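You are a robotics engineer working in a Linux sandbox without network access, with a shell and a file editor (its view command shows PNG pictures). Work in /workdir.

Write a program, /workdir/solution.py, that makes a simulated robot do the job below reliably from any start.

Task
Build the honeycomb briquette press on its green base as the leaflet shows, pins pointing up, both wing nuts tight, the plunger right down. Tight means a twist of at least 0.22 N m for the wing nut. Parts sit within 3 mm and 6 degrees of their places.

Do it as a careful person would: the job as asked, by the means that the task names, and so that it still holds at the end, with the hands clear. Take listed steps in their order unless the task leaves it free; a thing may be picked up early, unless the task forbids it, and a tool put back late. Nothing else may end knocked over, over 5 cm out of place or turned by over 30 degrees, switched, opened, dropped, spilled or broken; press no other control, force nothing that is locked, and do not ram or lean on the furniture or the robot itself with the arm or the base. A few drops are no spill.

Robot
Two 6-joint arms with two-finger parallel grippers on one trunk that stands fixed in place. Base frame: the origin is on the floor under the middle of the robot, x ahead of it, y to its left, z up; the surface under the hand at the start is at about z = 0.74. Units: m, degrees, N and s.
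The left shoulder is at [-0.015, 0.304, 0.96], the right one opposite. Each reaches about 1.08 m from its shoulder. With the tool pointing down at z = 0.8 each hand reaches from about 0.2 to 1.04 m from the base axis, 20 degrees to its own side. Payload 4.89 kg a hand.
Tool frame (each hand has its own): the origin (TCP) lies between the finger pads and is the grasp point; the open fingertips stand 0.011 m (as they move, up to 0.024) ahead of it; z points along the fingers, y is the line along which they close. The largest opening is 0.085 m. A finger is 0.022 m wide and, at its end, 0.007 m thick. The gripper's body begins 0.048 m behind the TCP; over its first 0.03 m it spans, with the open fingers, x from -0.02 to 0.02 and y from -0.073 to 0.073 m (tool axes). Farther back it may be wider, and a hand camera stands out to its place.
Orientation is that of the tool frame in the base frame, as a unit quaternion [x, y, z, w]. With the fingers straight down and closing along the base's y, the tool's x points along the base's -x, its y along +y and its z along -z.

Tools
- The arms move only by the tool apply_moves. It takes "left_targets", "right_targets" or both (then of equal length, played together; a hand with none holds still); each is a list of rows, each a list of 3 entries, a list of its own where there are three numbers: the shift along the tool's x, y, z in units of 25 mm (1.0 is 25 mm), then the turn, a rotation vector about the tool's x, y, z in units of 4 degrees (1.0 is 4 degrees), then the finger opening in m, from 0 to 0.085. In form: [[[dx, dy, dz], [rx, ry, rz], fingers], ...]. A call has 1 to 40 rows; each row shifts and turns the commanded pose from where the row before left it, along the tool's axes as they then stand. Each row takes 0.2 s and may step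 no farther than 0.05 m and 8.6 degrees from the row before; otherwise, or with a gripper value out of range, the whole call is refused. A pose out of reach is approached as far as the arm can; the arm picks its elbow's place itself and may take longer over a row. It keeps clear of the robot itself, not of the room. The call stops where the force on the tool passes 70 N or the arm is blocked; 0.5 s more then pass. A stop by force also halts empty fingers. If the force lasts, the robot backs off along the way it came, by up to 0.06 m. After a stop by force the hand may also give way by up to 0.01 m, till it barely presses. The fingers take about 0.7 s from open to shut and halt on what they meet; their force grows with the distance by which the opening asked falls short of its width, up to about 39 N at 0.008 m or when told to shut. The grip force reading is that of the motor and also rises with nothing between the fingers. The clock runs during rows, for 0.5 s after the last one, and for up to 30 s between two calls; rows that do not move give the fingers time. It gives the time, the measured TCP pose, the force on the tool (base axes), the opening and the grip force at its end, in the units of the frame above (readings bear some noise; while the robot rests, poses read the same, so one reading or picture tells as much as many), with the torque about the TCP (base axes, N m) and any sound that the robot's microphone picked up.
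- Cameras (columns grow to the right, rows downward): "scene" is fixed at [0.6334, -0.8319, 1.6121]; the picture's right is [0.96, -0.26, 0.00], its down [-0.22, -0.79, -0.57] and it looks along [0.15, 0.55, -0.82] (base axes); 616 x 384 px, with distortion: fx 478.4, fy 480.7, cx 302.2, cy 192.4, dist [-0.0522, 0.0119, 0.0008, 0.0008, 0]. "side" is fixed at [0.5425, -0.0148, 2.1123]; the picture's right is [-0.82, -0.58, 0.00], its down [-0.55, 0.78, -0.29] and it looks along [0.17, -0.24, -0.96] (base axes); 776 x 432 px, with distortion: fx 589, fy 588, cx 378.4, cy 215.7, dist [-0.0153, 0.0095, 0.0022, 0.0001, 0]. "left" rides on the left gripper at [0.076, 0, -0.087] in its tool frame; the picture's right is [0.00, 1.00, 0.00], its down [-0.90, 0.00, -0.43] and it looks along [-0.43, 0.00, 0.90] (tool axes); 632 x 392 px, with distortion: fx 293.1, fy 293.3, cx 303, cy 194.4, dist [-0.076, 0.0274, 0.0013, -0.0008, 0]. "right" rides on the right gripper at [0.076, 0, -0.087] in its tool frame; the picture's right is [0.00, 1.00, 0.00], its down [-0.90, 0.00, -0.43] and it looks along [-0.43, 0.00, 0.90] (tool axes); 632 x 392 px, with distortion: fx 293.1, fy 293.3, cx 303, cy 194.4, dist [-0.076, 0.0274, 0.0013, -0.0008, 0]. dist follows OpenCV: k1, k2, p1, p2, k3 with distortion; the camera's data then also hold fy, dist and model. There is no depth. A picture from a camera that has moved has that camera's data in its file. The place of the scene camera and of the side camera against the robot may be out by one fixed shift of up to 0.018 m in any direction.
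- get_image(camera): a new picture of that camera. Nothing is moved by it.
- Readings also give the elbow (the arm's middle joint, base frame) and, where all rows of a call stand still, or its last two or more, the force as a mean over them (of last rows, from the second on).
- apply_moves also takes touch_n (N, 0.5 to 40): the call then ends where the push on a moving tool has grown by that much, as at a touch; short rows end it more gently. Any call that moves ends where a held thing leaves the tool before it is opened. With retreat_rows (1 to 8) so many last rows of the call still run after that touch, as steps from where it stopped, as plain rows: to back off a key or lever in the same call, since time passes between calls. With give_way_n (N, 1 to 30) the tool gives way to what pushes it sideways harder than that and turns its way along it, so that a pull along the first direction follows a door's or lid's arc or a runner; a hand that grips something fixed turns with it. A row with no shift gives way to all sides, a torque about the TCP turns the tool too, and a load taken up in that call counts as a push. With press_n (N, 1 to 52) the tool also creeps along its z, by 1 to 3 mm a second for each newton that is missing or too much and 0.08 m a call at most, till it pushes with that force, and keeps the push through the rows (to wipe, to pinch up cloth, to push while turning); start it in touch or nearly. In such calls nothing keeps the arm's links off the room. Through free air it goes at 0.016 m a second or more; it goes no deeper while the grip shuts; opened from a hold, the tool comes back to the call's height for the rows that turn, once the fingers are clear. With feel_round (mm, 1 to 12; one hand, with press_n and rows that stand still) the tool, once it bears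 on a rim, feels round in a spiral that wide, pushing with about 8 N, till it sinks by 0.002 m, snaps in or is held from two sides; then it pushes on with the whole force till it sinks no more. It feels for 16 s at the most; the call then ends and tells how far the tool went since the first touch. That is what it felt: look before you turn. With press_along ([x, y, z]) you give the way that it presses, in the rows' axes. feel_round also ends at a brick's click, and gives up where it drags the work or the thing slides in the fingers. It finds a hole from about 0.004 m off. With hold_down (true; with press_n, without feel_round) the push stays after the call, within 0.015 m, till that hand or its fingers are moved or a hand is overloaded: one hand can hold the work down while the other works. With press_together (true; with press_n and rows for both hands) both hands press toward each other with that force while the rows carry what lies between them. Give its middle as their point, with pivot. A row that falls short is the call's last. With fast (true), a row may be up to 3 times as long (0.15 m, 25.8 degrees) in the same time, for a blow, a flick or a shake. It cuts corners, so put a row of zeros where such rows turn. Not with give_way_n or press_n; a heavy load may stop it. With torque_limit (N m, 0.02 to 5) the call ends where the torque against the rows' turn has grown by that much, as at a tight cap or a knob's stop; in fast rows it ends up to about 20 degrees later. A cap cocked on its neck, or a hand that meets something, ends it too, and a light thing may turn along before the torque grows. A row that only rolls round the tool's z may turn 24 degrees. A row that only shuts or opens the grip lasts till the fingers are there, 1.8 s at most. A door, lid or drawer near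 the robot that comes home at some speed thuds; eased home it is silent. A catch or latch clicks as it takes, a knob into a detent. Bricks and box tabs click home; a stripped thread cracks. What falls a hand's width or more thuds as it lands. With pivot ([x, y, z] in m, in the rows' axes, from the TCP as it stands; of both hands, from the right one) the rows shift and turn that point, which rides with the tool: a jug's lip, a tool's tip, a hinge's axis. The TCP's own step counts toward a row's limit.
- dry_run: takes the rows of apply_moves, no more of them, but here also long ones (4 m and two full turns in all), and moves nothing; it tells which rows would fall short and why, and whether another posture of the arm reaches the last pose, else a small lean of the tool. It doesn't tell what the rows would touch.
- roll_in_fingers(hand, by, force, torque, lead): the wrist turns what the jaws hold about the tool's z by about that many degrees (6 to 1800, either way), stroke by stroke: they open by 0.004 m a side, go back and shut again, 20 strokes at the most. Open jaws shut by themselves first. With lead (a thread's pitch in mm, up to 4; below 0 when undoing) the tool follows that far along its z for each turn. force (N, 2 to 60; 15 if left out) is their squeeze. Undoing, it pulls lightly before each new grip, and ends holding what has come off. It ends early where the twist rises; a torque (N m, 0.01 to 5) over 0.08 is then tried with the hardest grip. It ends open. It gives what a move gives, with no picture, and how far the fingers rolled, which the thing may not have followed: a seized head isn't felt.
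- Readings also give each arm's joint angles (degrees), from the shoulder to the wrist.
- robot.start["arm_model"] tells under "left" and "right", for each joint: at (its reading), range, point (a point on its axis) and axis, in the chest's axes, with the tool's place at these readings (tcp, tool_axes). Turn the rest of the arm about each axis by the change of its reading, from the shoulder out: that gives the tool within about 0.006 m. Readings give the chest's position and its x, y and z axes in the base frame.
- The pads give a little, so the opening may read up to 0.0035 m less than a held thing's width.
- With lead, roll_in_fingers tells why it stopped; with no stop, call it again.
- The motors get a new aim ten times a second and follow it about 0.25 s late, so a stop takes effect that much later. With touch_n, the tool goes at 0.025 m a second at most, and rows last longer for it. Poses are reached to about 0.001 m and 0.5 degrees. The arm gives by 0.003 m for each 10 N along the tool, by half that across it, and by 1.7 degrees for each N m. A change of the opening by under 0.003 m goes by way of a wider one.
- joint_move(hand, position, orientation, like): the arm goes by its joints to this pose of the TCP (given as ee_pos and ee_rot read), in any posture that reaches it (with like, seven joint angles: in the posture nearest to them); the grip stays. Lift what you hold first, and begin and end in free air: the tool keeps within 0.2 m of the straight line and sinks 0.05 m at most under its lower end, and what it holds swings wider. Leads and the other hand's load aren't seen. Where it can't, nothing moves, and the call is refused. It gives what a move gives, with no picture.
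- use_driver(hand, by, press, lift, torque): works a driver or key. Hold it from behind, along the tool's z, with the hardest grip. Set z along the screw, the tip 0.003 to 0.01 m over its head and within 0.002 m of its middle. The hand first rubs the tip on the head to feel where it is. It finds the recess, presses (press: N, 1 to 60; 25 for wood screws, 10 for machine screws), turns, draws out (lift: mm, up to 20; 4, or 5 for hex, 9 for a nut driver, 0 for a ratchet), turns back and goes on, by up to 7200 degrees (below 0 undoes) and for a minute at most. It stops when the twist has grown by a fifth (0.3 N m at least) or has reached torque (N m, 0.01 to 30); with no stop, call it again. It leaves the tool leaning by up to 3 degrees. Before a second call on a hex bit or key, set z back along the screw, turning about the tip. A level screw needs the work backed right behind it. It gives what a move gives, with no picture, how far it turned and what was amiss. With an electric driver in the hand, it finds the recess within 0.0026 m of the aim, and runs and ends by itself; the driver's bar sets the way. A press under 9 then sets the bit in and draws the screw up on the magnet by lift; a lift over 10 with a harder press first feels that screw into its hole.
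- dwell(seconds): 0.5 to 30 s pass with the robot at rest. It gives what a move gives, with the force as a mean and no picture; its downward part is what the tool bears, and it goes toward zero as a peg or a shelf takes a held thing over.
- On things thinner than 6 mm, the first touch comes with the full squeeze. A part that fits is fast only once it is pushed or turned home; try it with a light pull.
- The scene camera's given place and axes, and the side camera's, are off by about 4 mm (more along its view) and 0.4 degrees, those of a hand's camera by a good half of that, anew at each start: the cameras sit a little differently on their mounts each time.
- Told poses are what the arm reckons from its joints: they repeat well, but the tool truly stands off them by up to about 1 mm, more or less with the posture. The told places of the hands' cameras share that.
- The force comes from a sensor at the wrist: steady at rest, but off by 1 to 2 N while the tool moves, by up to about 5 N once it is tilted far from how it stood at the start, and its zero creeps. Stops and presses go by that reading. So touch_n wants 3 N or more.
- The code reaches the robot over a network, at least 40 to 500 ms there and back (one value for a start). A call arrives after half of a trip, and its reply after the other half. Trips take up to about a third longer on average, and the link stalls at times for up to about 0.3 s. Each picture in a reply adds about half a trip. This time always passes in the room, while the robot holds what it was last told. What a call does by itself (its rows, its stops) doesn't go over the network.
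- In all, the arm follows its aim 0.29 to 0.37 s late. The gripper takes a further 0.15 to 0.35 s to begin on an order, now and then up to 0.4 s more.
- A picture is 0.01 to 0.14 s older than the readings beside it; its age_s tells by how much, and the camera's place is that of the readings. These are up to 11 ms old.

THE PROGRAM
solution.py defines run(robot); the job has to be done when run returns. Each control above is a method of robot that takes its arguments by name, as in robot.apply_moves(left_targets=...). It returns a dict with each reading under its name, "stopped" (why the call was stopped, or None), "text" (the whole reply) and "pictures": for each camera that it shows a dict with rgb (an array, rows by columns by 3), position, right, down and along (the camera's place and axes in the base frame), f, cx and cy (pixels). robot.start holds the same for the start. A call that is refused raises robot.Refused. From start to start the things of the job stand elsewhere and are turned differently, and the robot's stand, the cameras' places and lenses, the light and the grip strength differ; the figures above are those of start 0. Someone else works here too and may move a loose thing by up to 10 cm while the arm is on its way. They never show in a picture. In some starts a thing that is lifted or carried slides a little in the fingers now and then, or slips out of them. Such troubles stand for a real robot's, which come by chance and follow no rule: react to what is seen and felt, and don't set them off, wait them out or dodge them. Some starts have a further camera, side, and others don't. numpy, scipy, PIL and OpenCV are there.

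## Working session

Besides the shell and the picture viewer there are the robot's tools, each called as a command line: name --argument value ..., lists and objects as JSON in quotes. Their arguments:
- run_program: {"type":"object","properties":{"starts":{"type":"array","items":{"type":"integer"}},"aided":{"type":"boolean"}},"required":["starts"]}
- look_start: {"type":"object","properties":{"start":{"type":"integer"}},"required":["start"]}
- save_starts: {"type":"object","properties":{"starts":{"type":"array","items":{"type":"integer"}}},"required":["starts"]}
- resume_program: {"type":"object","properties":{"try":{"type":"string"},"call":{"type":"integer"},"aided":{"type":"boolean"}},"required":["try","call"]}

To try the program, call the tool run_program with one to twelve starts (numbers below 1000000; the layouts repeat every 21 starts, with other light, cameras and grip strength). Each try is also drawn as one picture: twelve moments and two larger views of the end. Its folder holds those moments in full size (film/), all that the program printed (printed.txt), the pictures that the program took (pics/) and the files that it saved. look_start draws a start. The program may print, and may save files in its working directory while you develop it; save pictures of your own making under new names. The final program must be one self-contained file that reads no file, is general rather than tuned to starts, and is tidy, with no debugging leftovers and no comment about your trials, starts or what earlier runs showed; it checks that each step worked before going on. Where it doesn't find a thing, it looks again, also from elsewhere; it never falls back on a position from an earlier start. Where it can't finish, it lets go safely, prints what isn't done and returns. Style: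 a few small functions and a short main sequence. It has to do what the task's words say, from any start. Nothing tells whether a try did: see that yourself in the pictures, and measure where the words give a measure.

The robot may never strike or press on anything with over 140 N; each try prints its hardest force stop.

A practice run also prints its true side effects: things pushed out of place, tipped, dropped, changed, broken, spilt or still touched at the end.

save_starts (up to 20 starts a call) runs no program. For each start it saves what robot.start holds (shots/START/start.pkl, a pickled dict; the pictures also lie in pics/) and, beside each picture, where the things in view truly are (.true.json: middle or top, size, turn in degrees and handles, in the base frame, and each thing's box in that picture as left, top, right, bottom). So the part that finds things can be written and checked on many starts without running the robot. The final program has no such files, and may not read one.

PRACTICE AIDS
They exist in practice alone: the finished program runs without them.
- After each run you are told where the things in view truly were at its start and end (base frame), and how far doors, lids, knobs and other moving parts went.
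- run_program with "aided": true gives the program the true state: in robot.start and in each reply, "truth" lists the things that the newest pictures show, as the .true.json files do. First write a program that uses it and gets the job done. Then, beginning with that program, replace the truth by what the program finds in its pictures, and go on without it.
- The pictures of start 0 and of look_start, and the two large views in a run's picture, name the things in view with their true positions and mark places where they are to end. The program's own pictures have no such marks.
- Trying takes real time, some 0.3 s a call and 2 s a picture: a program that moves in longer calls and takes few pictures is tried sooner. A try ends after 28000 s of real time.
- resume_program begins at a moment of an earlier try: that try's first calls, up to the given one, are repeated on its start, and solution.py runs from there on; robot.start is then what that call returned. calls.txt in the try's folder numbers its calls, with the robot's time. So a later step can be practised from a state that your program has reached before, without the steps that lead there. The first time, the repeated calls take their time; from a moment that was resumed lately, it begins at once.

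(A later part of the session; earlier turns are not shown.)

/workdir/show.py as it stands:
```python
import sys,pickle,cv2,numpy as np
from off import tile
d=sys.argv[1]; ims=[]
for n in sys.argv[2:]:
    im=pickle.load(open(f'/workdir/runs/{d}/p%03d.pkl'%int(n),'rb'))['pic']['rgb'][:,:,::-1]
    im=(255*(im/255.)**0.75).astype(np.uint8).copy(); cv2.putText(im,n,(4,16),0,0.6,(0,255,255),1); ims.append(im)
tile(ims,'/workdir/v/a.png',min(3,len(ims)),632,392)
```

run_program --starts '[50,51,52,53,54,55,56,57,58,59,60,61]'

```text
start 50: the program ran to its end; ended at 1039 s after 362 calls; force stops 0; side effects: none; picture: runs/031_start50/film.png
truly, at the start (base frame, m): lifting plate middle [0.839, -0.209, 0.757], turned -47.0 degrees; core pin middle [0.706, -0.206, 0.789], turned -130.0 degrees; core pin middle [0.686, -0.231, 0.789], turned -130.0 degrees; core pin middle [0.665, -0.255, 0.789], turned -130.0 degrees; core pin middle [0.645, -0.28, 0.789], turned -130.0 degrees; core pin middle [0.624, -0.304, 0.789], turned -130.0 degrees; core pin middle [0.604, -0.329, 0.789], turned -130.0 degrees; core pin middle [0.583, -0.354, 0.789], turned -130.0 degrees; red press barrel middle [0.575, -0.484, 0.775], turned -41.0 degrees; yellow filling collar middle [0.987, -0.408, 0.757], turned 143.0 degrees; black plunger middle [0.71, -0.613, 0.811], turned 114.0 degrees; wing nut middle [0.802, -0.512, 0.752], turned 76.0 degrees; wing nut middle [0.866, -0.529, 0.752], turned 25.0 degrees; yellow guard plate middle [0.509, -0.643, 0.781], turned -135.0 degrees; white geared roller middle [0.436, -0.606, 0.769], turned 135.0 degrees; yellow guard plate middle [0.545, -0.679, 0.781], turned -135.0 degrees
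truly, at the end (base frame, m): lifting plate middle [0.778, -0.41, 0.765], turned 45.0 degrees; core pin middle [0.751, -0.403, 0.791], turned 60.0 degrees; core pin middle [0.778, -0.41, 0.791], turned 166.0 degrees; core pin middle [0.798, -0.39, 0.791], turned 106.0 degrees; core pin middle [0.805, -0.417, 0.791], turned 166.0 degrees; core pin middle [0.785, -0.437, 0.791], turned 106.0 degrees; core pin middle [0.758, -0.43, 0.791], turned -14.0 degrees; core pin middle [0.77, -0.382, 0.791], turned 91.0 degrees; red press barrel middle [0.778, -0.409, 0.803], turned 45.0 degrees; yellow filling collar middle [0.777, -0.408, 0.845], turned 39.0 degrees; black plunger middle [0.777, -0.409, 0.839], turned -134.0 degrees; wing nut middle [0.84, -0.348, 0.785], turned -165.0 degrees; wing nut middle [0.716, -0.472, 0.785], turned 4.0 degrees; pin block middle [0.645, -0.28, 0.752], turned -130.0 degrees; plate rest middle [0.839, -0.209, 0.747], turned -137.0 degrees; press leaflet middle [1.004, -0.659, 0.873], turned -135.0 degrees

start 51: the program ran to its end; ended at 1184 s after 467 calls; force stops 0; side effects: none; picture: runs/031_start51/film.png
truly, at the start (base frame, m): lifting plate middle [0.884, -0.176, 0.757], turned -45.0 degrees; core pin middle [0.757, -0.182, 0.789], turned -111.0 degrees; core pin middle [0.746, -0.212, 0.789], turned -111.0 degrees; core pin middle [0.734, -0.242, 0.789], turned -111.0 degrees; core pin middle [0.723, -0.271, 0.789], turned -111.0 degrees; core pin middle [0.711, -0.301, 0.789], turned -111.0 degrees; core pin middle [0.7, -0.331, 0.789], turned -111.0 degrees; core pin middle [0.688, -0.361, 0.789], turned -111.0 degrees; red press barrel middle [0.638, -0.454, 0.775], turned 139.0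 degrees; yellow filling collar middle [1.03, -0.323, 0.757], turned -145.0 degrees; black plunger middle [0.802, -0.553, 0.811], turned 29.0 degrees; wing nut middle [0.943, -0.395, 0.752], turned -76.0 degrees; wing nut middle [0.846, -0.443, 0.752], turned -104.0 degrees; red geared roller middle [0.409, -0.523, 0.769], turned -45.0 degrees; white geared roller middle [0.472, -0.57, 0.769], turned 135.0 degrees; yellow guard plate middle [0.545, -0.608, 0.781], turned -135.0 degrees
truly, at the end (base frame, m): lifting plate middle [0.813, -0.375, 0.765], turned 45.0 degrees; core pin middle [0.806, -0.347, 0.791], turned 134.0 degrees; core pin middle [0.786, -0.367, 0.791], turned 72.0 degrees; core pin middle [0.813, -0.374, 0.791], turned 164.0 degrees; core pin middle [0.833, -0.355, 0.791], turned 103.0 degrees; core pin middle [0.84, -0.382, 0.791], turned 162.0 degrees; core pin middle [0.82, -0.401, 0.791], turned 103.0 degrees; core pin middle [0.794, -0.394, 0.791], turned 105.0 degrees; red press barrel middle [0.813, -0.375, 0.803], turned -135.0 degrees; yellow filling collar middle [0.813, -0.375, 0.845], turned 113.0 degrees; black plunger middle [0.812, -0.374, 0.839], turned 45.0 degrees; wing nut middle [0.876, -0.312, 0.785], turned 18.0 degrees; wing nut middle [0.751, -0.437, 0.785], turned -167.0 degrees; pin block middle [0.723, -0.271, 0.752], turned -111.0 degrees; press leaflet middle [1.03, -0.615, 0.873], turned -136.0 degrees; plate rest middle [0.884, -0.176, 0.747], turned -135.0 degrees
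pin: it slipped out of the fingers

start 52: the program ran to its end; ended at 1061 s after 410 calls; force stops 0; side effects: none; picture: runs/031_start52/film.png
truly, at the start (base frame, m): lifting plate middle [0.872, -0.188, 0.757], turned -40.0 degrees; core pin middle [0.723, -0.169, 0.789], turned -134.0 degrees; core pin middle [0.7, -0.192, 0.789], turned -134.0 degrees; core pin middle [0.678, -0.215, 0.789], turned -134.0 degrees; core pin middle [0.656, -0.238, 0.789], turned -134.0 degrees; core pin middle [0.634, -0.261, 0.789], turned -134.0 degrees; core pin middle [0.612, -0.284, 0.789], turned -134.0 degrees; core pin middle [0.59, -0.307, 0.789], turned -134.0 degrees; red press barrel middle [0.609, -0.462, 0.775], turned -46.0 degrees; yellow filling collar middle [1.043, -0.326, 0.757], turned -100.0 degrees; black plunger middle [0.759, -0.586, 0.811], turned -113.0 degrees; wing nut middle [0.902, -0.427, 0.752], turned -127.0 degrees; wing nut middle [0.88, -0.487, 0.752], turned -152.0 degrees; yellow guard plate middle [0.545, -0.608, 0.781], turned -135.0 degrees; yellow guard plate middle [0.58, -0.643, 0.781], turned -135.0 degrees; white geared roller middle [0.472, -0.57, 0.769], turned 135.0 degrees
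truly, at the end (base frame, m): lifting plate middle [0.813, -0.375, 0.765], turned -135.0 degrees; core pin middle [0.806, -0.348, 0.791], turned 104.0 degrees; core pin middle [0.813, -0.374, 0.791], turned 164.0 degrees; core pin middle [0.821, -0.401, 0.791], turned 104.0 degrees; core pin middle [0.84, -0.382, 0.791], turned 166.0 degrees; core pin middle [0.833, -0.354, 0.791], turned -75.0 degrees; core pin middle [0.794, -0.394, 0.791], turned -74.0 degrees; core pin middle [0.786, -0.367, 0.791], turned 15.0 degrees; red press barrel middle [0.813, -0.375, 0.803], turned 45.0 degrees; yellow filling collar middle [0.813, -0.374, 0.845], turned 171.0 degrees; black plunger middle [0.812, -0.374, 0.839], turned -135.0 degrees; wing nut middle [0.876, -0.312, 0.785], turned 16.0 degrees; wing nut middle [0.751, -0.437, 0.785], turned -171.0 degrees; plate rest middle [0.872, -0.188, 0.747], turned -130.0 degrees; press leaflet middle [1.046, -0.607, 0.873], turned -135.0 degrees; pin block middle [0.656, -0.238, 0.752], turned -134.0 degrees

start 53: the program ran to its end; ended at 1033 s after 419 calls; force stops 0; side effects: none; picture: runs/031_start53/film.png
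truly, at the start (base frame, m): lifting plate middle [0.83, -0.193, 0.757], turned -40.0 degrees; core pin middle [0.724, -0.239, 0.789], turned -142.0 degrees; core pin middle [0.699, -0.259, 0.789], turned -142.0 degrees; core pin middle [0.674, -0.279, 0.789], turned -142.0 degrees; core pin middle [0.649, -0.299, 0.789], turned -142.0 degrees; core pin middle [0.623, -0.318, 0.789], turned -142.0 degrees; core pin middle [0.598, -0.338, 0.789], turned -142.0 degrees; core pin middle [0.573, -0.358, 0.789], turned -142.0 degrees; red press barrel middle [0.558, -0.496, 0.775], turned -36.0 degrees; yellow filling collar middle [0.967, -0.367, 0.757], turned -49.0 degrees; black plunger middle [0.754, -0.596, 0.811], turned -51.0 degrees; wing nut middle [0.867, -0.419, 0.752], turned 11.0 degrees; wing nut middle [0.913, -0.48, 0.752], turned -14.0 degrees; yellow guard plate middle [0.509, -0.643, 0.781], turned -135.0 degrees; yellow guard plate middle [0.545, -0.679, 0.781], turned -135.0 degrees; white geared roller middle [0.436, -0.606, 0.769], turned 135.0 degrees
truly, at the end (base frame, m): lifting plate middle [0.778, -0.41, 0.765], turned 45.0 degrees; core pin middle [0.758, -0.43, 0.791], turned 104.0 degrees; core pin middle [0.785, -0.436, 0.791], turned 104.0 degrees; core pin middle [0.805, -0.417, 0.791], turned 165.0 degrees; core pin middle [0.797, -0.39, 0.791], turned -74.0 degrees; core pin middle [0.778, -0.41, 0.791], turned -15.0 degrees; core pin middle [0.77, -0.383, 0.791], turned -15.0 degrees; core pin middle [0.751, -0.403, 0.791], turned 15.0 degrees; red press barrel middle [0.778, -0.41, 0.803], turned 45.0 degrees; yellow filling collar middle [0.777, -0.409, 0.845], turned -168.0 degrees; black plunger middle [0.777, -0.409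, 0.839], turned 45.0 degrees; wing nut middle [0.84, -0.348, 0.785], turned -164.0 degrees; wing nut middle [0.716, -0.472, 0.785], turned 8.0 degrees; pin block middle [0.649, -0.299, 0.752], turned -142.0 degrees; press leaflet middle [1.01, -0.642, 0.873], turned -135.0 degrees; plate rest middle [0.83, -0.193, 0.747], turned -130.0 degrees

start 54: the program ran to its end; ended at 979 s after 383 calls; force stops 0; side effects: none; picture: runs/031_start54/film.png
truly, at the start (base frame, m): lifting plate middle [0.887, -0.194, 0.757], turned -42.0 degrees; core pin middle [0.796, -0.247, 0.789], turned -161.0 degrees; core pin middle [0.766, -0.258, 0.789], turned -161.0 degrees; core pin middle [0.735, -0.268, 0.789], turned -161.0 degrees; core pin middle [0.705, -0.279, 0.789], turned -161.0 degrees; core pin middle [0.675, -0.289, 0.789], turned -161.0 degrees; core pin middle [0.645, -0.3, 0.789], turned -161.0 degrees; core pin middle [0.614, -0.311, 0.789], turned -161.0 degrees; red press barrel middle [0.584, -0.477, 0.775], turned -45.0 degrees; yellow filling collar middle [1.032, -0.347, 0.757], turned -132.0 degrees; black plunger middle [0.775, -0.631, 0.811], turned -24.0 degrees; wing nut middle [0.94, -0.403, 0.752], turned -173.0 degrees; wing nut middle [0.761, -0.496, 0.752], turned -37.0 degrees; red geared roller middle [0.409, -0.523, 0.769], turned -45.0 degrees; white geared roller middle [0.472, -0.57, 0.769], turned 135.0 degrees; yellow guard plate middle [0.545, -0.608, 0.781], turned -135.0 degrees
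truly, at the end (base frame, m): lifting plate middle [0.813, -0.375, 0.765], turned 45.0 degrees; core pin middle [0.821, -0.401, 0.791], turned 30.0 degrees; core pin middle [0.84, -0.382, 0.791], turned 165.0 degrees; core pin middle [0.834, -0.355, 0.791], turned 104.0 degrees; core pin middle [0.793, -0.394, 0.791], turned 164.0 degrees; core pin middle [0.813, -0.374, 0.791], turned 163.0 degrees; core pin middle [0.806, -0.347, 0.791], turned 165.0 degrees; core pin middle [0.786, -0.367, 0.791], turned -16.0 degrees; red press barrel middle [0.814, -0.375, 0.803], turned 45.0 degrees; yellow filling collar middle [0.813, -0.374, 0.845], turned 123.0 degrees; black plunger middle [0.813, -0.374, 0.839], turned 45.0 degrees; wing nut middle [0.876, -0.312, 0.785], turned -163.0 degrees; wing nut middle [0.751, -0.437, 0.785], turned -167.0 degrees; pin block middle [0.705, -0.279, 0.752], turned -161.0 degrees; plate rest middle [0.887, -0.194, 0.747], turned -132.0 degrees; press leaflet middle [1.029, -0.631, 0.873], turned -134.0 degrees

start 55: the program ran to its end; ended at 955 s after 367 calls; force stops 0; side effects: none; picture: runs/031_start55/film.png
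truly, at the start (base frame, m): lifting plate middle [0.867, -0.166, 0.757], turned -43.0 degrees; core pin middle [0.785, -0.233, 0.789], turned -155.0 degrees; core pin middle [0.756, -0.247, 0.789], turned -155.0 degrees; core pin middle [0.727, -0.261, 0.789], turned -155.0 degrees; core pin middle [0.698, -0.274, 0.789], turned -155.0 degrees; core pin middle [0.669, -0.288, 0.789], turned -155.0 degrees; core pin middle [0.64, -0.302, 0.789], turned -155.0 degrees; core pin middle [0.612, -0.315, 0.789], turned -155.0 degrees; red press barrel middle [0.588, -0.46, 0.775], turned -52.0 degrees; yellow filling collar middle [1.008, -0.302, 0.757], turned 122.0 degrees; black plunger middle [0.776, -0.625, 0.811], turned -97.0 degrees; wing nut middle [0.969, -0.488, 0.752], turned -90.0 degrees; wing nut middle [0.94, -0.408, 0.752], turned 156.0 degrees; white geared roller middle [0.472, -0.57, 0.769], turned 135.0 degrees; red geared roller middle [0.409, -0.523, 0.769], turned -45.0 degrees; yellow guard plate middle [0.545, -0.608, 0.781], turned -135.0 degrees
truly, at the end (base frame, m): lifting plate middle [0.813, -0.374, 0.765], turned 45.0 degrees; core pin middle [0.833, -0.354, 0.791], turned 29.0 degrees; core pin middle [0.841, -0.381, 0.791], turned 164.0 degrees; core pin middle [0.82, -0.401, 0.791], turned 103.0 degrees; core pin middle [0.793, -0.394, 0.791], turned 163.0 degrees; core pin middle [0.813, -0.374, 0.791], turned 163.0 degrees; core pin middle [0.806, -0.347, 0.791], turned 165.0 degrees; core pin middle [0.786, -0.367, 0.791], turned -1.0 degrees; red press barrel middle [0.813, -0.374, 0.803], turned 45.0 degrees; yellow filling collar middle [0.813, -0.374, 0.845], turned 2.0 degrees; black plunger middle [0.813, -0.374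, 0.839], turned -135.0 degrees; wing nut middle [0.751, -0.437, 0.785], turned 9.0 degrees; wing nut middle [0.876, -0.312, 0.785], turned -158.0 degrees; pin block middle [0.698, -0.274, 0.752], turned -155.0 degrees; press leaflet middle [1.046, -0.607, 0.873], turned -135.0 degrees; plate rest middle [0.867, -0.166, 0.747], turned -133.0 degrees

start 56: the program ran to its end; ended at 967 s after 389 calls; force stops 0; side effects: none; picture: runs/031_start56/film.png
truly, at the start (base frame, m): lifting plate middle [0.892, -0.184, 0.757], turned -37.0 degrees; core pin middle [0.771, -0.201, 0.789], turned -134.0 degrees; core pin middle [0.749, -0.224, 0.789], turned -134.0 degrees; core pin middle [0.726, -0.246, 0.789], turned -134.0 degrees; core pin middle [0.704, -0.269, 0.789], turned -134.0 degrees; core pin middle [0.682, -0.292, 0.789], turned -134.0 degrees; core pin middle [0.659, -0.315, 0.789], turned -134.0 degrees; core pin middle [0.637, -0.338, 0.789], turned -134.0 degrees; red press barrel middle [0.607, -0.48, 0.775], turned -52.0 degrees; yellow filling collar middle [1.042, -0.319, 0.757], turned 31.0 degrees; black plunger middle [0.778, -0.593, 0.811], turned 44.0 degrees; wing nut middle [0.881, -0.417, 0.752], turned -7.0 degrees; wing nut middle [0.824, -0.512, 0.752], turned -17.0 degrees; red geared roller middle [0.409, -0.523, 0.769], turned -45.0 degrees; white geared roller middle [0.472, -0.57, 0.769], turned 135.0 degrees; yellow guard plate middle [0.545, -0.608, 0.781], turned -135.0 degrees
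truly, at the end (base frame, m): lifting plate middle [0.813, -0.374, 0.765], turned 45.0 degrees; core pin middle [0.806, -0.347, 0.791], turned 120.0 degrees; core pin middle [0.794, -0.395, 0.791], turned 165.0 degrees; core pin middle [0.821, -0.401, 0.791], turned 105.0 degrees; core pin middle [0.84, -0.382, 0.791], turned 165.0 degrees; core pin middle [0.833, -0.354, 0.791], turned -77.0 degrees; core pin middle [0.813, -0.375, 0.791], turned -16.0 degrees; core pin middle [0.787, -0.367, 0.791], turned 13.0 degrees; red press barrel middle [0.812, -0.375, 0.803], turned 45.0 degrees; yellow filling collar middle [0.813, -0.375, 0.845], turned -58.0 degrees; black plunger middle [0.813, -0.374, 0.839], turned 45.0 degrees; wing nut middle [0.876, -0.312, 0.785], turned -162.0 degrees; wing nut middle [0.751, -0.437, 0.785], turned 10.0 degrees; pin block middle [0.704, -0.269, 0.752], turned -134.0 degrees; plate rest middle [0.892, -0.185, 0.747], turned -127.0 degrees; press leaflet middle [1.021, -0.635, 0.873], turned -133.0 degrees

start 57: the program ran to its end; ended at 1053 s after 431 calls; force stops 0; side effects: none; picture: runs/031_start57/film.png
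truly, at the start (base frame, m): lifting plate middle [0.882, -0.173, 0.757], turned -44.0 degrees; core pin middle [0.793, -0.229, 0.789], turned -159.0 degrees; core pin middle [0.763, -0.241, 0.789], turned -159.0 degrees; core pin middle [0.733, -0.253, 0.789], turned -159.0 degrees; core pin middle [0.703, -0.264, 0.789], turned -159.0 degrees; core pin middle [0.674, -0.276, 0.789], turned -159.0 degrees; core pin middle [0.644, -0.288, 0.789], turned -159.0 degrees; core pin middle [0.614, -0.299, 0.789], turned -159.0 degrees; red press barrel middle [0.568, -0.454, 0.775], turned -48.0 degrees; yellow filling collar middle [1.009, -0.32, 0.757], turned -54.0 degrees; black plunger middle [0.751, -0.545, 0.811], turned -90.0 degrees; wing nut middle [0.916, -0.386, 0.752], turned 37.0 degrees; wing nut middle [0.907, -0.473, 0.752], turned -18.0 degrees; red geared roller middle [0.409, -0.523, 0.769], turned -45.0 degrees; white geared roller middle [0.472, -0.57, 0.769], turned 135.0 degrees; yellow guard plate middle [0.545, -0.608, 0.781], turned -135.0 degrees
truly, at the end (base frame, m): lifting plate middle [0.813, -0.375, 0.765], turned 45.0 degrees; core pin middle [0.794, -0.394, 0.791], turned 89.0 degrees; core pin middle [0.821, -0.401, 0.791], turned 104.0 degrees; core pin middle [0.841, -0.381, 0.791], turned 164.0 degrees; core pin middle [0.834, -0.355, 0.791], turned 104.0 degrees; core pin middle [0.813, -0.374, 0.791], turned 150.0 degrees; core pin middle [0.787, -0.367, 0.791], turned 105.0 degrees; core pin middle [0.806, -0.347, 0.791], turned 44.0 degrees; red press barrel middle [0.814, -0.375, 0.803], turned 45.0 degrees; yellow filling collar middle [0.813, -0.374, 0.845], turned -174.0 degrees; black plunger middle [0.813,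 -0.375, 0.839], turned -135.0 degrees; wing nut middle [0.876, -0.312, 0.785], turned -162.0 degrees; wing nut middle [0.751, -0.437, 0.785], turned 9.0 degrees; pin block middle [0.703, -0.264, 0.752], turned -159.0 degrees; press leaflet middle [1.044, -0.577, 0.873], turned -140.0 degrees; plate rest middle [0.882, -0.173, 0.747], turned -134.0 degrees
pin: it slipped out of the fingers
wing nut: it slipped out of the fingers

start 58: the program ran to its end; ended at 992 s after 380 calls; force stops 0; side effects: none; picture: runs/031_start58/film.png
truly, at the start (base frame, m): lifting plate middle [0.911, -0.118, 0.757], turned -41.0 degrees; core pin middle [0.806, -0.158, 0.789], turned -138.0 degrees; core pin middle [0.782, -0.179, 0.789], turned -138.0 degrees; core pin middle [0.758, -0.201, 0.789], turned -138.0 degrees; core pin middle [0.735, -0.222, 0.789], turned -138.0 degrees; core pin middle [0.711, -0.243, 0.789], turned -138.0 degrees; core pin middle [0.687, -0.265, 0.789], turned -138.0 degrees; core pin middle [0.663, -0.286, 0.789], turned -138.0 degrees; red press barrel middle [0.647, -0.44, 0.775], turned -32.0 degrees; yellow filling collar middle [1.049, -0.28, 0.757], turned -150.0 degrees; black plunger middle [0.801, -0.573, 0.811], turned -19.0 degrees; wing nut middle [0.93, -0.356, 0.752], turned -98.0 degrees; wing nut middle [0.952, -0.401, 0.752], turned -145.0 degrees; red geared roller middle [0.445, -0.488, 0.769], turned -45.0 degrees; white geared roller middle [0.507, -0.535, 0.769], turned 135.0 degrees; yellow guard plate middle [0.58, -0.573, 0.781], turned -135.0 degrees
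truly, at the end (base frame, m): lifting plate middle [0.849, -0.339, 0.765], turned -135.0 degrees; core pin middle [0.822, -0.332, 0.791], turned 38.0 degrees; core pin middle [0.869, -0.319, 0.791], turned 104.0 degrees; core pin middle [0.875, -0.346, 0.791], turned 165.0 degrees; core pin middle [0.856, -0.366, 0.791], turned 105.0 degrees; core pin middle [0.829, -0.359, 0.791], turned -3.0 degrees; core pin middle [0.849, -0.339, 0.791], turned -15.0 degrees; core pin middle [0.842, -0.312, 0.791], turned 63.0 degrees; red press barrel middle [0.849, -0.339, 0.803], turned 45.0 degrees; yellow filling collar middle [0.849, -0.339, 0.845], turned 90.0 degrees; black plunger middle [0.849, -0.339, 0.839], turned 45.0 degrees; wing nut middle [0.786, -0.401, 0.785], turned -164.0 degrees; wing nut middle [0.911, -0.277, 0.785], turned -162.0 degrees; pin block middle [0.735, -0.222, 0.752], turned -138.0 degrees; press leaflet middle [1.051, -0.603, 0.873], turned -136.0 degrees; plate rest middle [0.911, -0.118, 0.747], turned -131.0 degrees

start 59: the program ran to its end; ended at 322 s after 100 calls; force stops 0; side effects: none; picture: runs/031_start59/film.png
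truly, at the start (base frame, m): lifting plate middle [0.88, -0.163, 0.757], turned -39.0 degrees; core pin middle [0.79, -0.233, 0.789], turned -160.0 degrees; core pin middle [0.76, -0.244, 0.789], turned -160.0 degrees; core pin middle [0.73, -0.256, 0.789], turned -160.0 degrees; core pin middle [0.7, -0.267, 0.789], turned -160.0 degrees; core pin middle [0.67, -0.278, 0.789], turned -160.0 degrees; core pin middle [0.64, -0.289, 0.789], turned -160.0 degrees; core pin middle [0.61, -0.3, 0.789], turned -160.0 degrees; red press barrel middle [0.586, -0.451, 0.775], turned -34.0 degrees; yellow filling collar middle [1.007, -0.341, 0.757], turned -169.0 degrees; black plunger middle [0.757, -0.589, 0.811], turned -175.0 degrees; wing nut middle [0.87, -0.455, 0.752], turned 42.0 degrees; wing nut middle [0.82, -0.495, 0.752], turned 178.0 degrees; red geared roller middle [0.409, -0.523, 0.769], turned -45.0 degrees; white geared roller middle [0.472, -0.57, 0.769], turned 135.0 degrees; yellow guard plate middle [0.545, -0.608, 0.781], turned -135.0 degrees
truly, at the end (base frame, m): lifting plate middle [0.88, -0.163, 0.757], turned -39.0 degrees; core pin middle [0.79, -0.233, 0.789], turned -160.0 degrees; core pin middle [0.76, -0.244, 0.789], turned -160.0 degrees; core pin middle [0.73, -0.256, 0.789], turned -160.0 degrees; core pin middle [0.7, -0.267, 0.789], turned -160.0 degrees; core pin middle [0.67, -0.278, 0.789], turned -160.0 degrees; core pin middle [0.64, -0.289, 0.789], turned -160.0 degrees; core pin middle [0.61, -0.3, 0.789], turned -160.0 degrees; red press barrel middle [0.586, -0.451, 0.775], turned -34.0 degrees; yellow filling collar middle [1.007, -0.341, 0.757], turned -169.0 degrees; black plunger middle [0.757, -0.589, 0.811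], turned -175.0 degrees; wing nut middle [0.87, -0.46, 0.752], turned 135.0 degrees; wing nut middle [0.82, -0.495, 0.752], turned 178.0 degrees; pin block middle [0.7, -0.267, 0.752], turned -160.0 degrees; plate rest middle [0.88, -0.163, 0.747], turned -129.0 degrees
Stopped: the lifting plate has fallen over. Not fitted: lifting plate, pins, barrel, wing nuts, collar, plunger.

start 60: the program ran to its end; ended at 948 s after 397 calls; force stops 0; side effects: none; picture: runs/031_start60/film.png
truly, at the start (base frame, m): lifting plate middle [0.918, -0.187, 0.757], turned -42.0 degrees; core pin middle [0.735, -0.173, 0.789], turned -130.0 degrees; core pin middle [0.714, -0.198, 0.789], turned -130.0 degrees; core pin middle [0.694, -0.222, 0.789], turned -130.0 degrees; core pin middle [0.673, -0.247, 0.789], turned -130.0 degrees; core pin middle [0.653, -0.271, 0.789], turned -130.0 degrees; core pin middle [0.632, -0.296, 0.789], turned -130.0 degrees; core pin middle [0.612, -0.321, 0.789], turned -130.0 degrees; red press barrel middle [0.621, -0.48, 0.775], turned 131.0 degrees; yellow filling collar middle [1.036, -0.335, 0.757], turned -133.0 degrees; black plunger middle [0.796, -0.587, 0.811], turned 34.0 degrees; wing nut middle [0.903, -0.423, 0.752], turned 80.0 degrees; wing nut middle [0.811, -0.481, 0.752], turned 168.0 degrees; yellow guard plate middle [0.545, -0.608, 0.781], turned -135.0 degrees; yellow guard plate middle [0.58, -0.643, 0.781], turned -135.0 degrees; white geared roller middle [0.472, -0.57, 0.769], turned 135.0 degrees
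truly, at the end (base frame, m): lifting plate middle [0.813, -0.375, 0.765], turned -135.0 degrees; core pin middle [0.786, -0.367, 0.791], turned 45.0 degrees; core pin middle [0.813, -0.374, 0.791], turned 165.0 degrees; core pin middle [0.833, -0.355, 0.791], turned 105.0 degrees; core pin middle [0.84, -0.382, 0.791], turned 165.0 degrees; core pin middle [0.82, -0.401, 0.791], turned 105.0 degrees; core pin middle [0.793, -0.394, 0.791], turned -15.0 degrees; core pin middle [0.806, -0.347, 0.791], turned 77.0 degrees; red press barrel middle [0.813, -0.375, 0.803], turned -135.0 degrees; yellow filling collar middle [0.812, -0.374, 0.845], turned 122.0 degrees; black plunger middle [0.813, -0.374, 0.839], turned 45.0 degrees; wing nut middle [0.876, -0.312, 0.785], turned 15.0 degrees; wing nut middle [0.751, -0.437, 0.785], turned 11.0 degrees; pin block middle [0.673, -0.247, 0.752], turned -130.0 degrees; press leaflet middle [1.067, -0.569, 0.873], turned -138.0 degrees; plate rest middle [0.918, -0.187, 0.747], turned -132.0 degrees

start 61: the program ran to its end; ended at 1205 s after 460 calls; force stops 0; side effects: none; picture: runs/031_start61/film.png
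truly, at the start (base frame, m): lifting plate middle [0.891, -0.157, 0.757], turned -47.0 degrees; core pin middle [0.737, -0.166, 0.789], turned -129.0 degrees; core pin middle [0.716, -0.19, 0.789], turned -129.0 degrees; core pin middle [0.696, -0.215, 0.789], turned -129.0 degrees; core pin middle [0.676, -0.24, 0.789], turned -129.0 degrees; core pin middle [0.656, -0.265, 0.789], turned -129.0 degrees; core pin middle [0.635, -0.289, 0.789], turned -129.0 degrees; core pin middle [0.615, -0.314, 0.789], turned -129.0 degrees; red press barrel middle [0.578, -0.45, 0.775], turned -46.0 degrees; yellow filling collar middle [1.048, -0.346, 0.757], turned -128.0 degrees; black plunger middle [0.748, -0.598, 0.811], turned 69.0 degrees; wing nut middle [0.866, -0.456, 0.752], turned 17.0 degrees; wing nut middle [0.969, -0.438, 0.752], turned 3.0 degrees; red geared roller middle [0.409, -0.523, 0.769], turned -45.0 degrees; white geared roller middle [0.472, -0.57, 0.769], turned 135.0 degrees; roller cradle middle [0.441, -0.546, 0.746], turned -135.0 degrees
truly, at the end (base frame, m): lifting plate middle [0.814, -0.375, 0.765], turned 45.0 degrees; core pin middle [0.786, -0.368, 0.791], turned 59.0 degrees; core pin middle [0.806, -0.347, 0.791], turned 165.0 degrees; core pin middle [0.793, -0.395, 0.791], turned 169.0 degrees; core pin middle [0.82, -0.401, 0.791], turned 104.0 degrees; core pin middle [0.84, -0.382, 0.791], turned 166.0 degrees; core pin middle [0.833, -0.355, 0.791], turned 66.0 degrees; core pin middle [0.814, -0.375, 0.791], turned 64.0 degrees; red press barrel middle [0.814, -0.375, 0.803], turned 45.0 degrees; yellow filling collar middle [0.813, -0.374, 0.845], turned 142.0 degrees; black plunger middle [0.813, -0.374, 0.839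], turned 45.0 degrees; wing nut middle [0.876, -0.312, 0.785], turned -163.0 degrees; wing nut middle [0.751, -0.437, 0.785], turned 10.0 degrees; pin block middle [0.676, -0.24, 0.752], turned -129.0 degrees; press leaflet middle [1.029, -0.633, 0.873], turned -134.0 degrees; plate rest middle [0.891, -0.157, 0.747], turned -137.0 degrees
pin: it slipped out of the fingers
pin: it slipped out of the fingers
pin: it slipped out of the fingers
```

```bash
cd /workdir && grep -vE "^  #" runs/031_start59/log.txt | cut -c1-220; grep -n picture runs/031_start59/log.txt | head -12 | tr '\n' ' '; python3 show.py 031_start59 $(grep picture runs/031_start59/log.txt | head -8 | sed 's/[^0-9]//g')
```

```text
base [ 0.8127 -0.3743  0.7615  0.      0.     44.9502] [ 0.0002 -0.     -0.0006  0.0505 -0.1462  0.3684] [0.8278]
spot lifting plate 0.15597622867931615 [ 0.7578 -0.5804  0.7535  0.      0.      4.5181]
spot barrel 0.7448316960412131 [  0.5849  -0.4504   0.7395   0.       0.     -34.072 ]
spot collar 0.8551057396813215 [ 1.007  -0.3417  0.7395  0.      0.      0.1838]
spot plunger 0.6287780385059956 [ 0.756  -0.5899  0.7395  0.      0.      4.7852]
spot wing nut 0.705259910098274 [ 0.8194 -0.4944  0.7395  0.      0.     -1.907 ]
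spot wing nut 0.6853668653173315 [ 0.8689 -0.4545  0.7395  0.      0.     41.7606]
rack 0.5045594406858244 [ 0.7007 -0.2663  0.7395  0.      0.     20.25  ]
fitting wing nut 0.0150 0.0040
free seat 0.006 [  0.8692  -0.4592   0.7395   0.       0.     134.9502]
take wing nut [ 0.8689 -0.4545  0.7395  0.      0.     41.7606] margin 0.0150 lean 0 way [0.021 0.    0.016 0.    0.    0.   ]
relook wing nut [0.5531] [0.6 0.1 0.0 | 0.0 0.0 -0.3]
easiest wing nut [  0.8692  -0.4592   0.7395   0.       0.     134.9502] margin 0.0097
route wing nut foot 0.779 13
in hand wing nut [0.59 0.59] [-0.2 0.0 0.0 | 0.0 -0.2 0.0] w 0.0044 grip [0.02111, -0.00014, 0.03944, 0.4434, 179.93275, 0.23201]
lowered [-0.2 -0.3 0.1 | 0.0 -0.1 -0.1] [ 0.2 -0.3  1. ] [0.06 0.03 0.01]
placed wing nut [0.5387] [-0.0 -0.4 -1.1 | -1.5 0.0 0.0]
spot lifting plate [0.02] 0.16 [  0.7624  -0.591    0.844   97.8973 -23.6626 121.1858] tilt 78 -> [  0.7624  -0.591    0.844   97.8973 -23.6626 121.1858]
spot lifting plate [0.04] 0.32 [  0.6334  -0.6747   0.8241 -94.2138  74.1143 123.8384] tilt 88 -> [  0.6334  -0.6747   0.8241 -94.2138  74.1143 123.8384]
spot lifting plate [ 0.04 -0.55 -0.61 -0.93] 0.34 [   0.515    -0.321     0.8325   76.37     81.7531 -105.9848] tilt 90 -> [   0.515    -0.321     0.8325   76.37     81.7531 -105.9848]
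spot lifting plate [ 0.03 -0.55 -0.58 -0.93] 0.43 [  0.6288  -0.6776   0.7933  -0.0086  60.1874 -81.7836] tilt 55 -> [  0.6288  -0.6776   0.7933  -0.0086  60.1874 -81.7836]
GIVE UP the lifting plate has fallen over
3:  #3 picture 5:  #5 picture 7:  #7 picture 9:  #9 picture 11:  #11 picture 13:  #13 picture 15:  #15 picture 17:  #17 picture 35:  #24 picture 43:  #29 picture 51:  #35 picture 54:  #37 picture 
```

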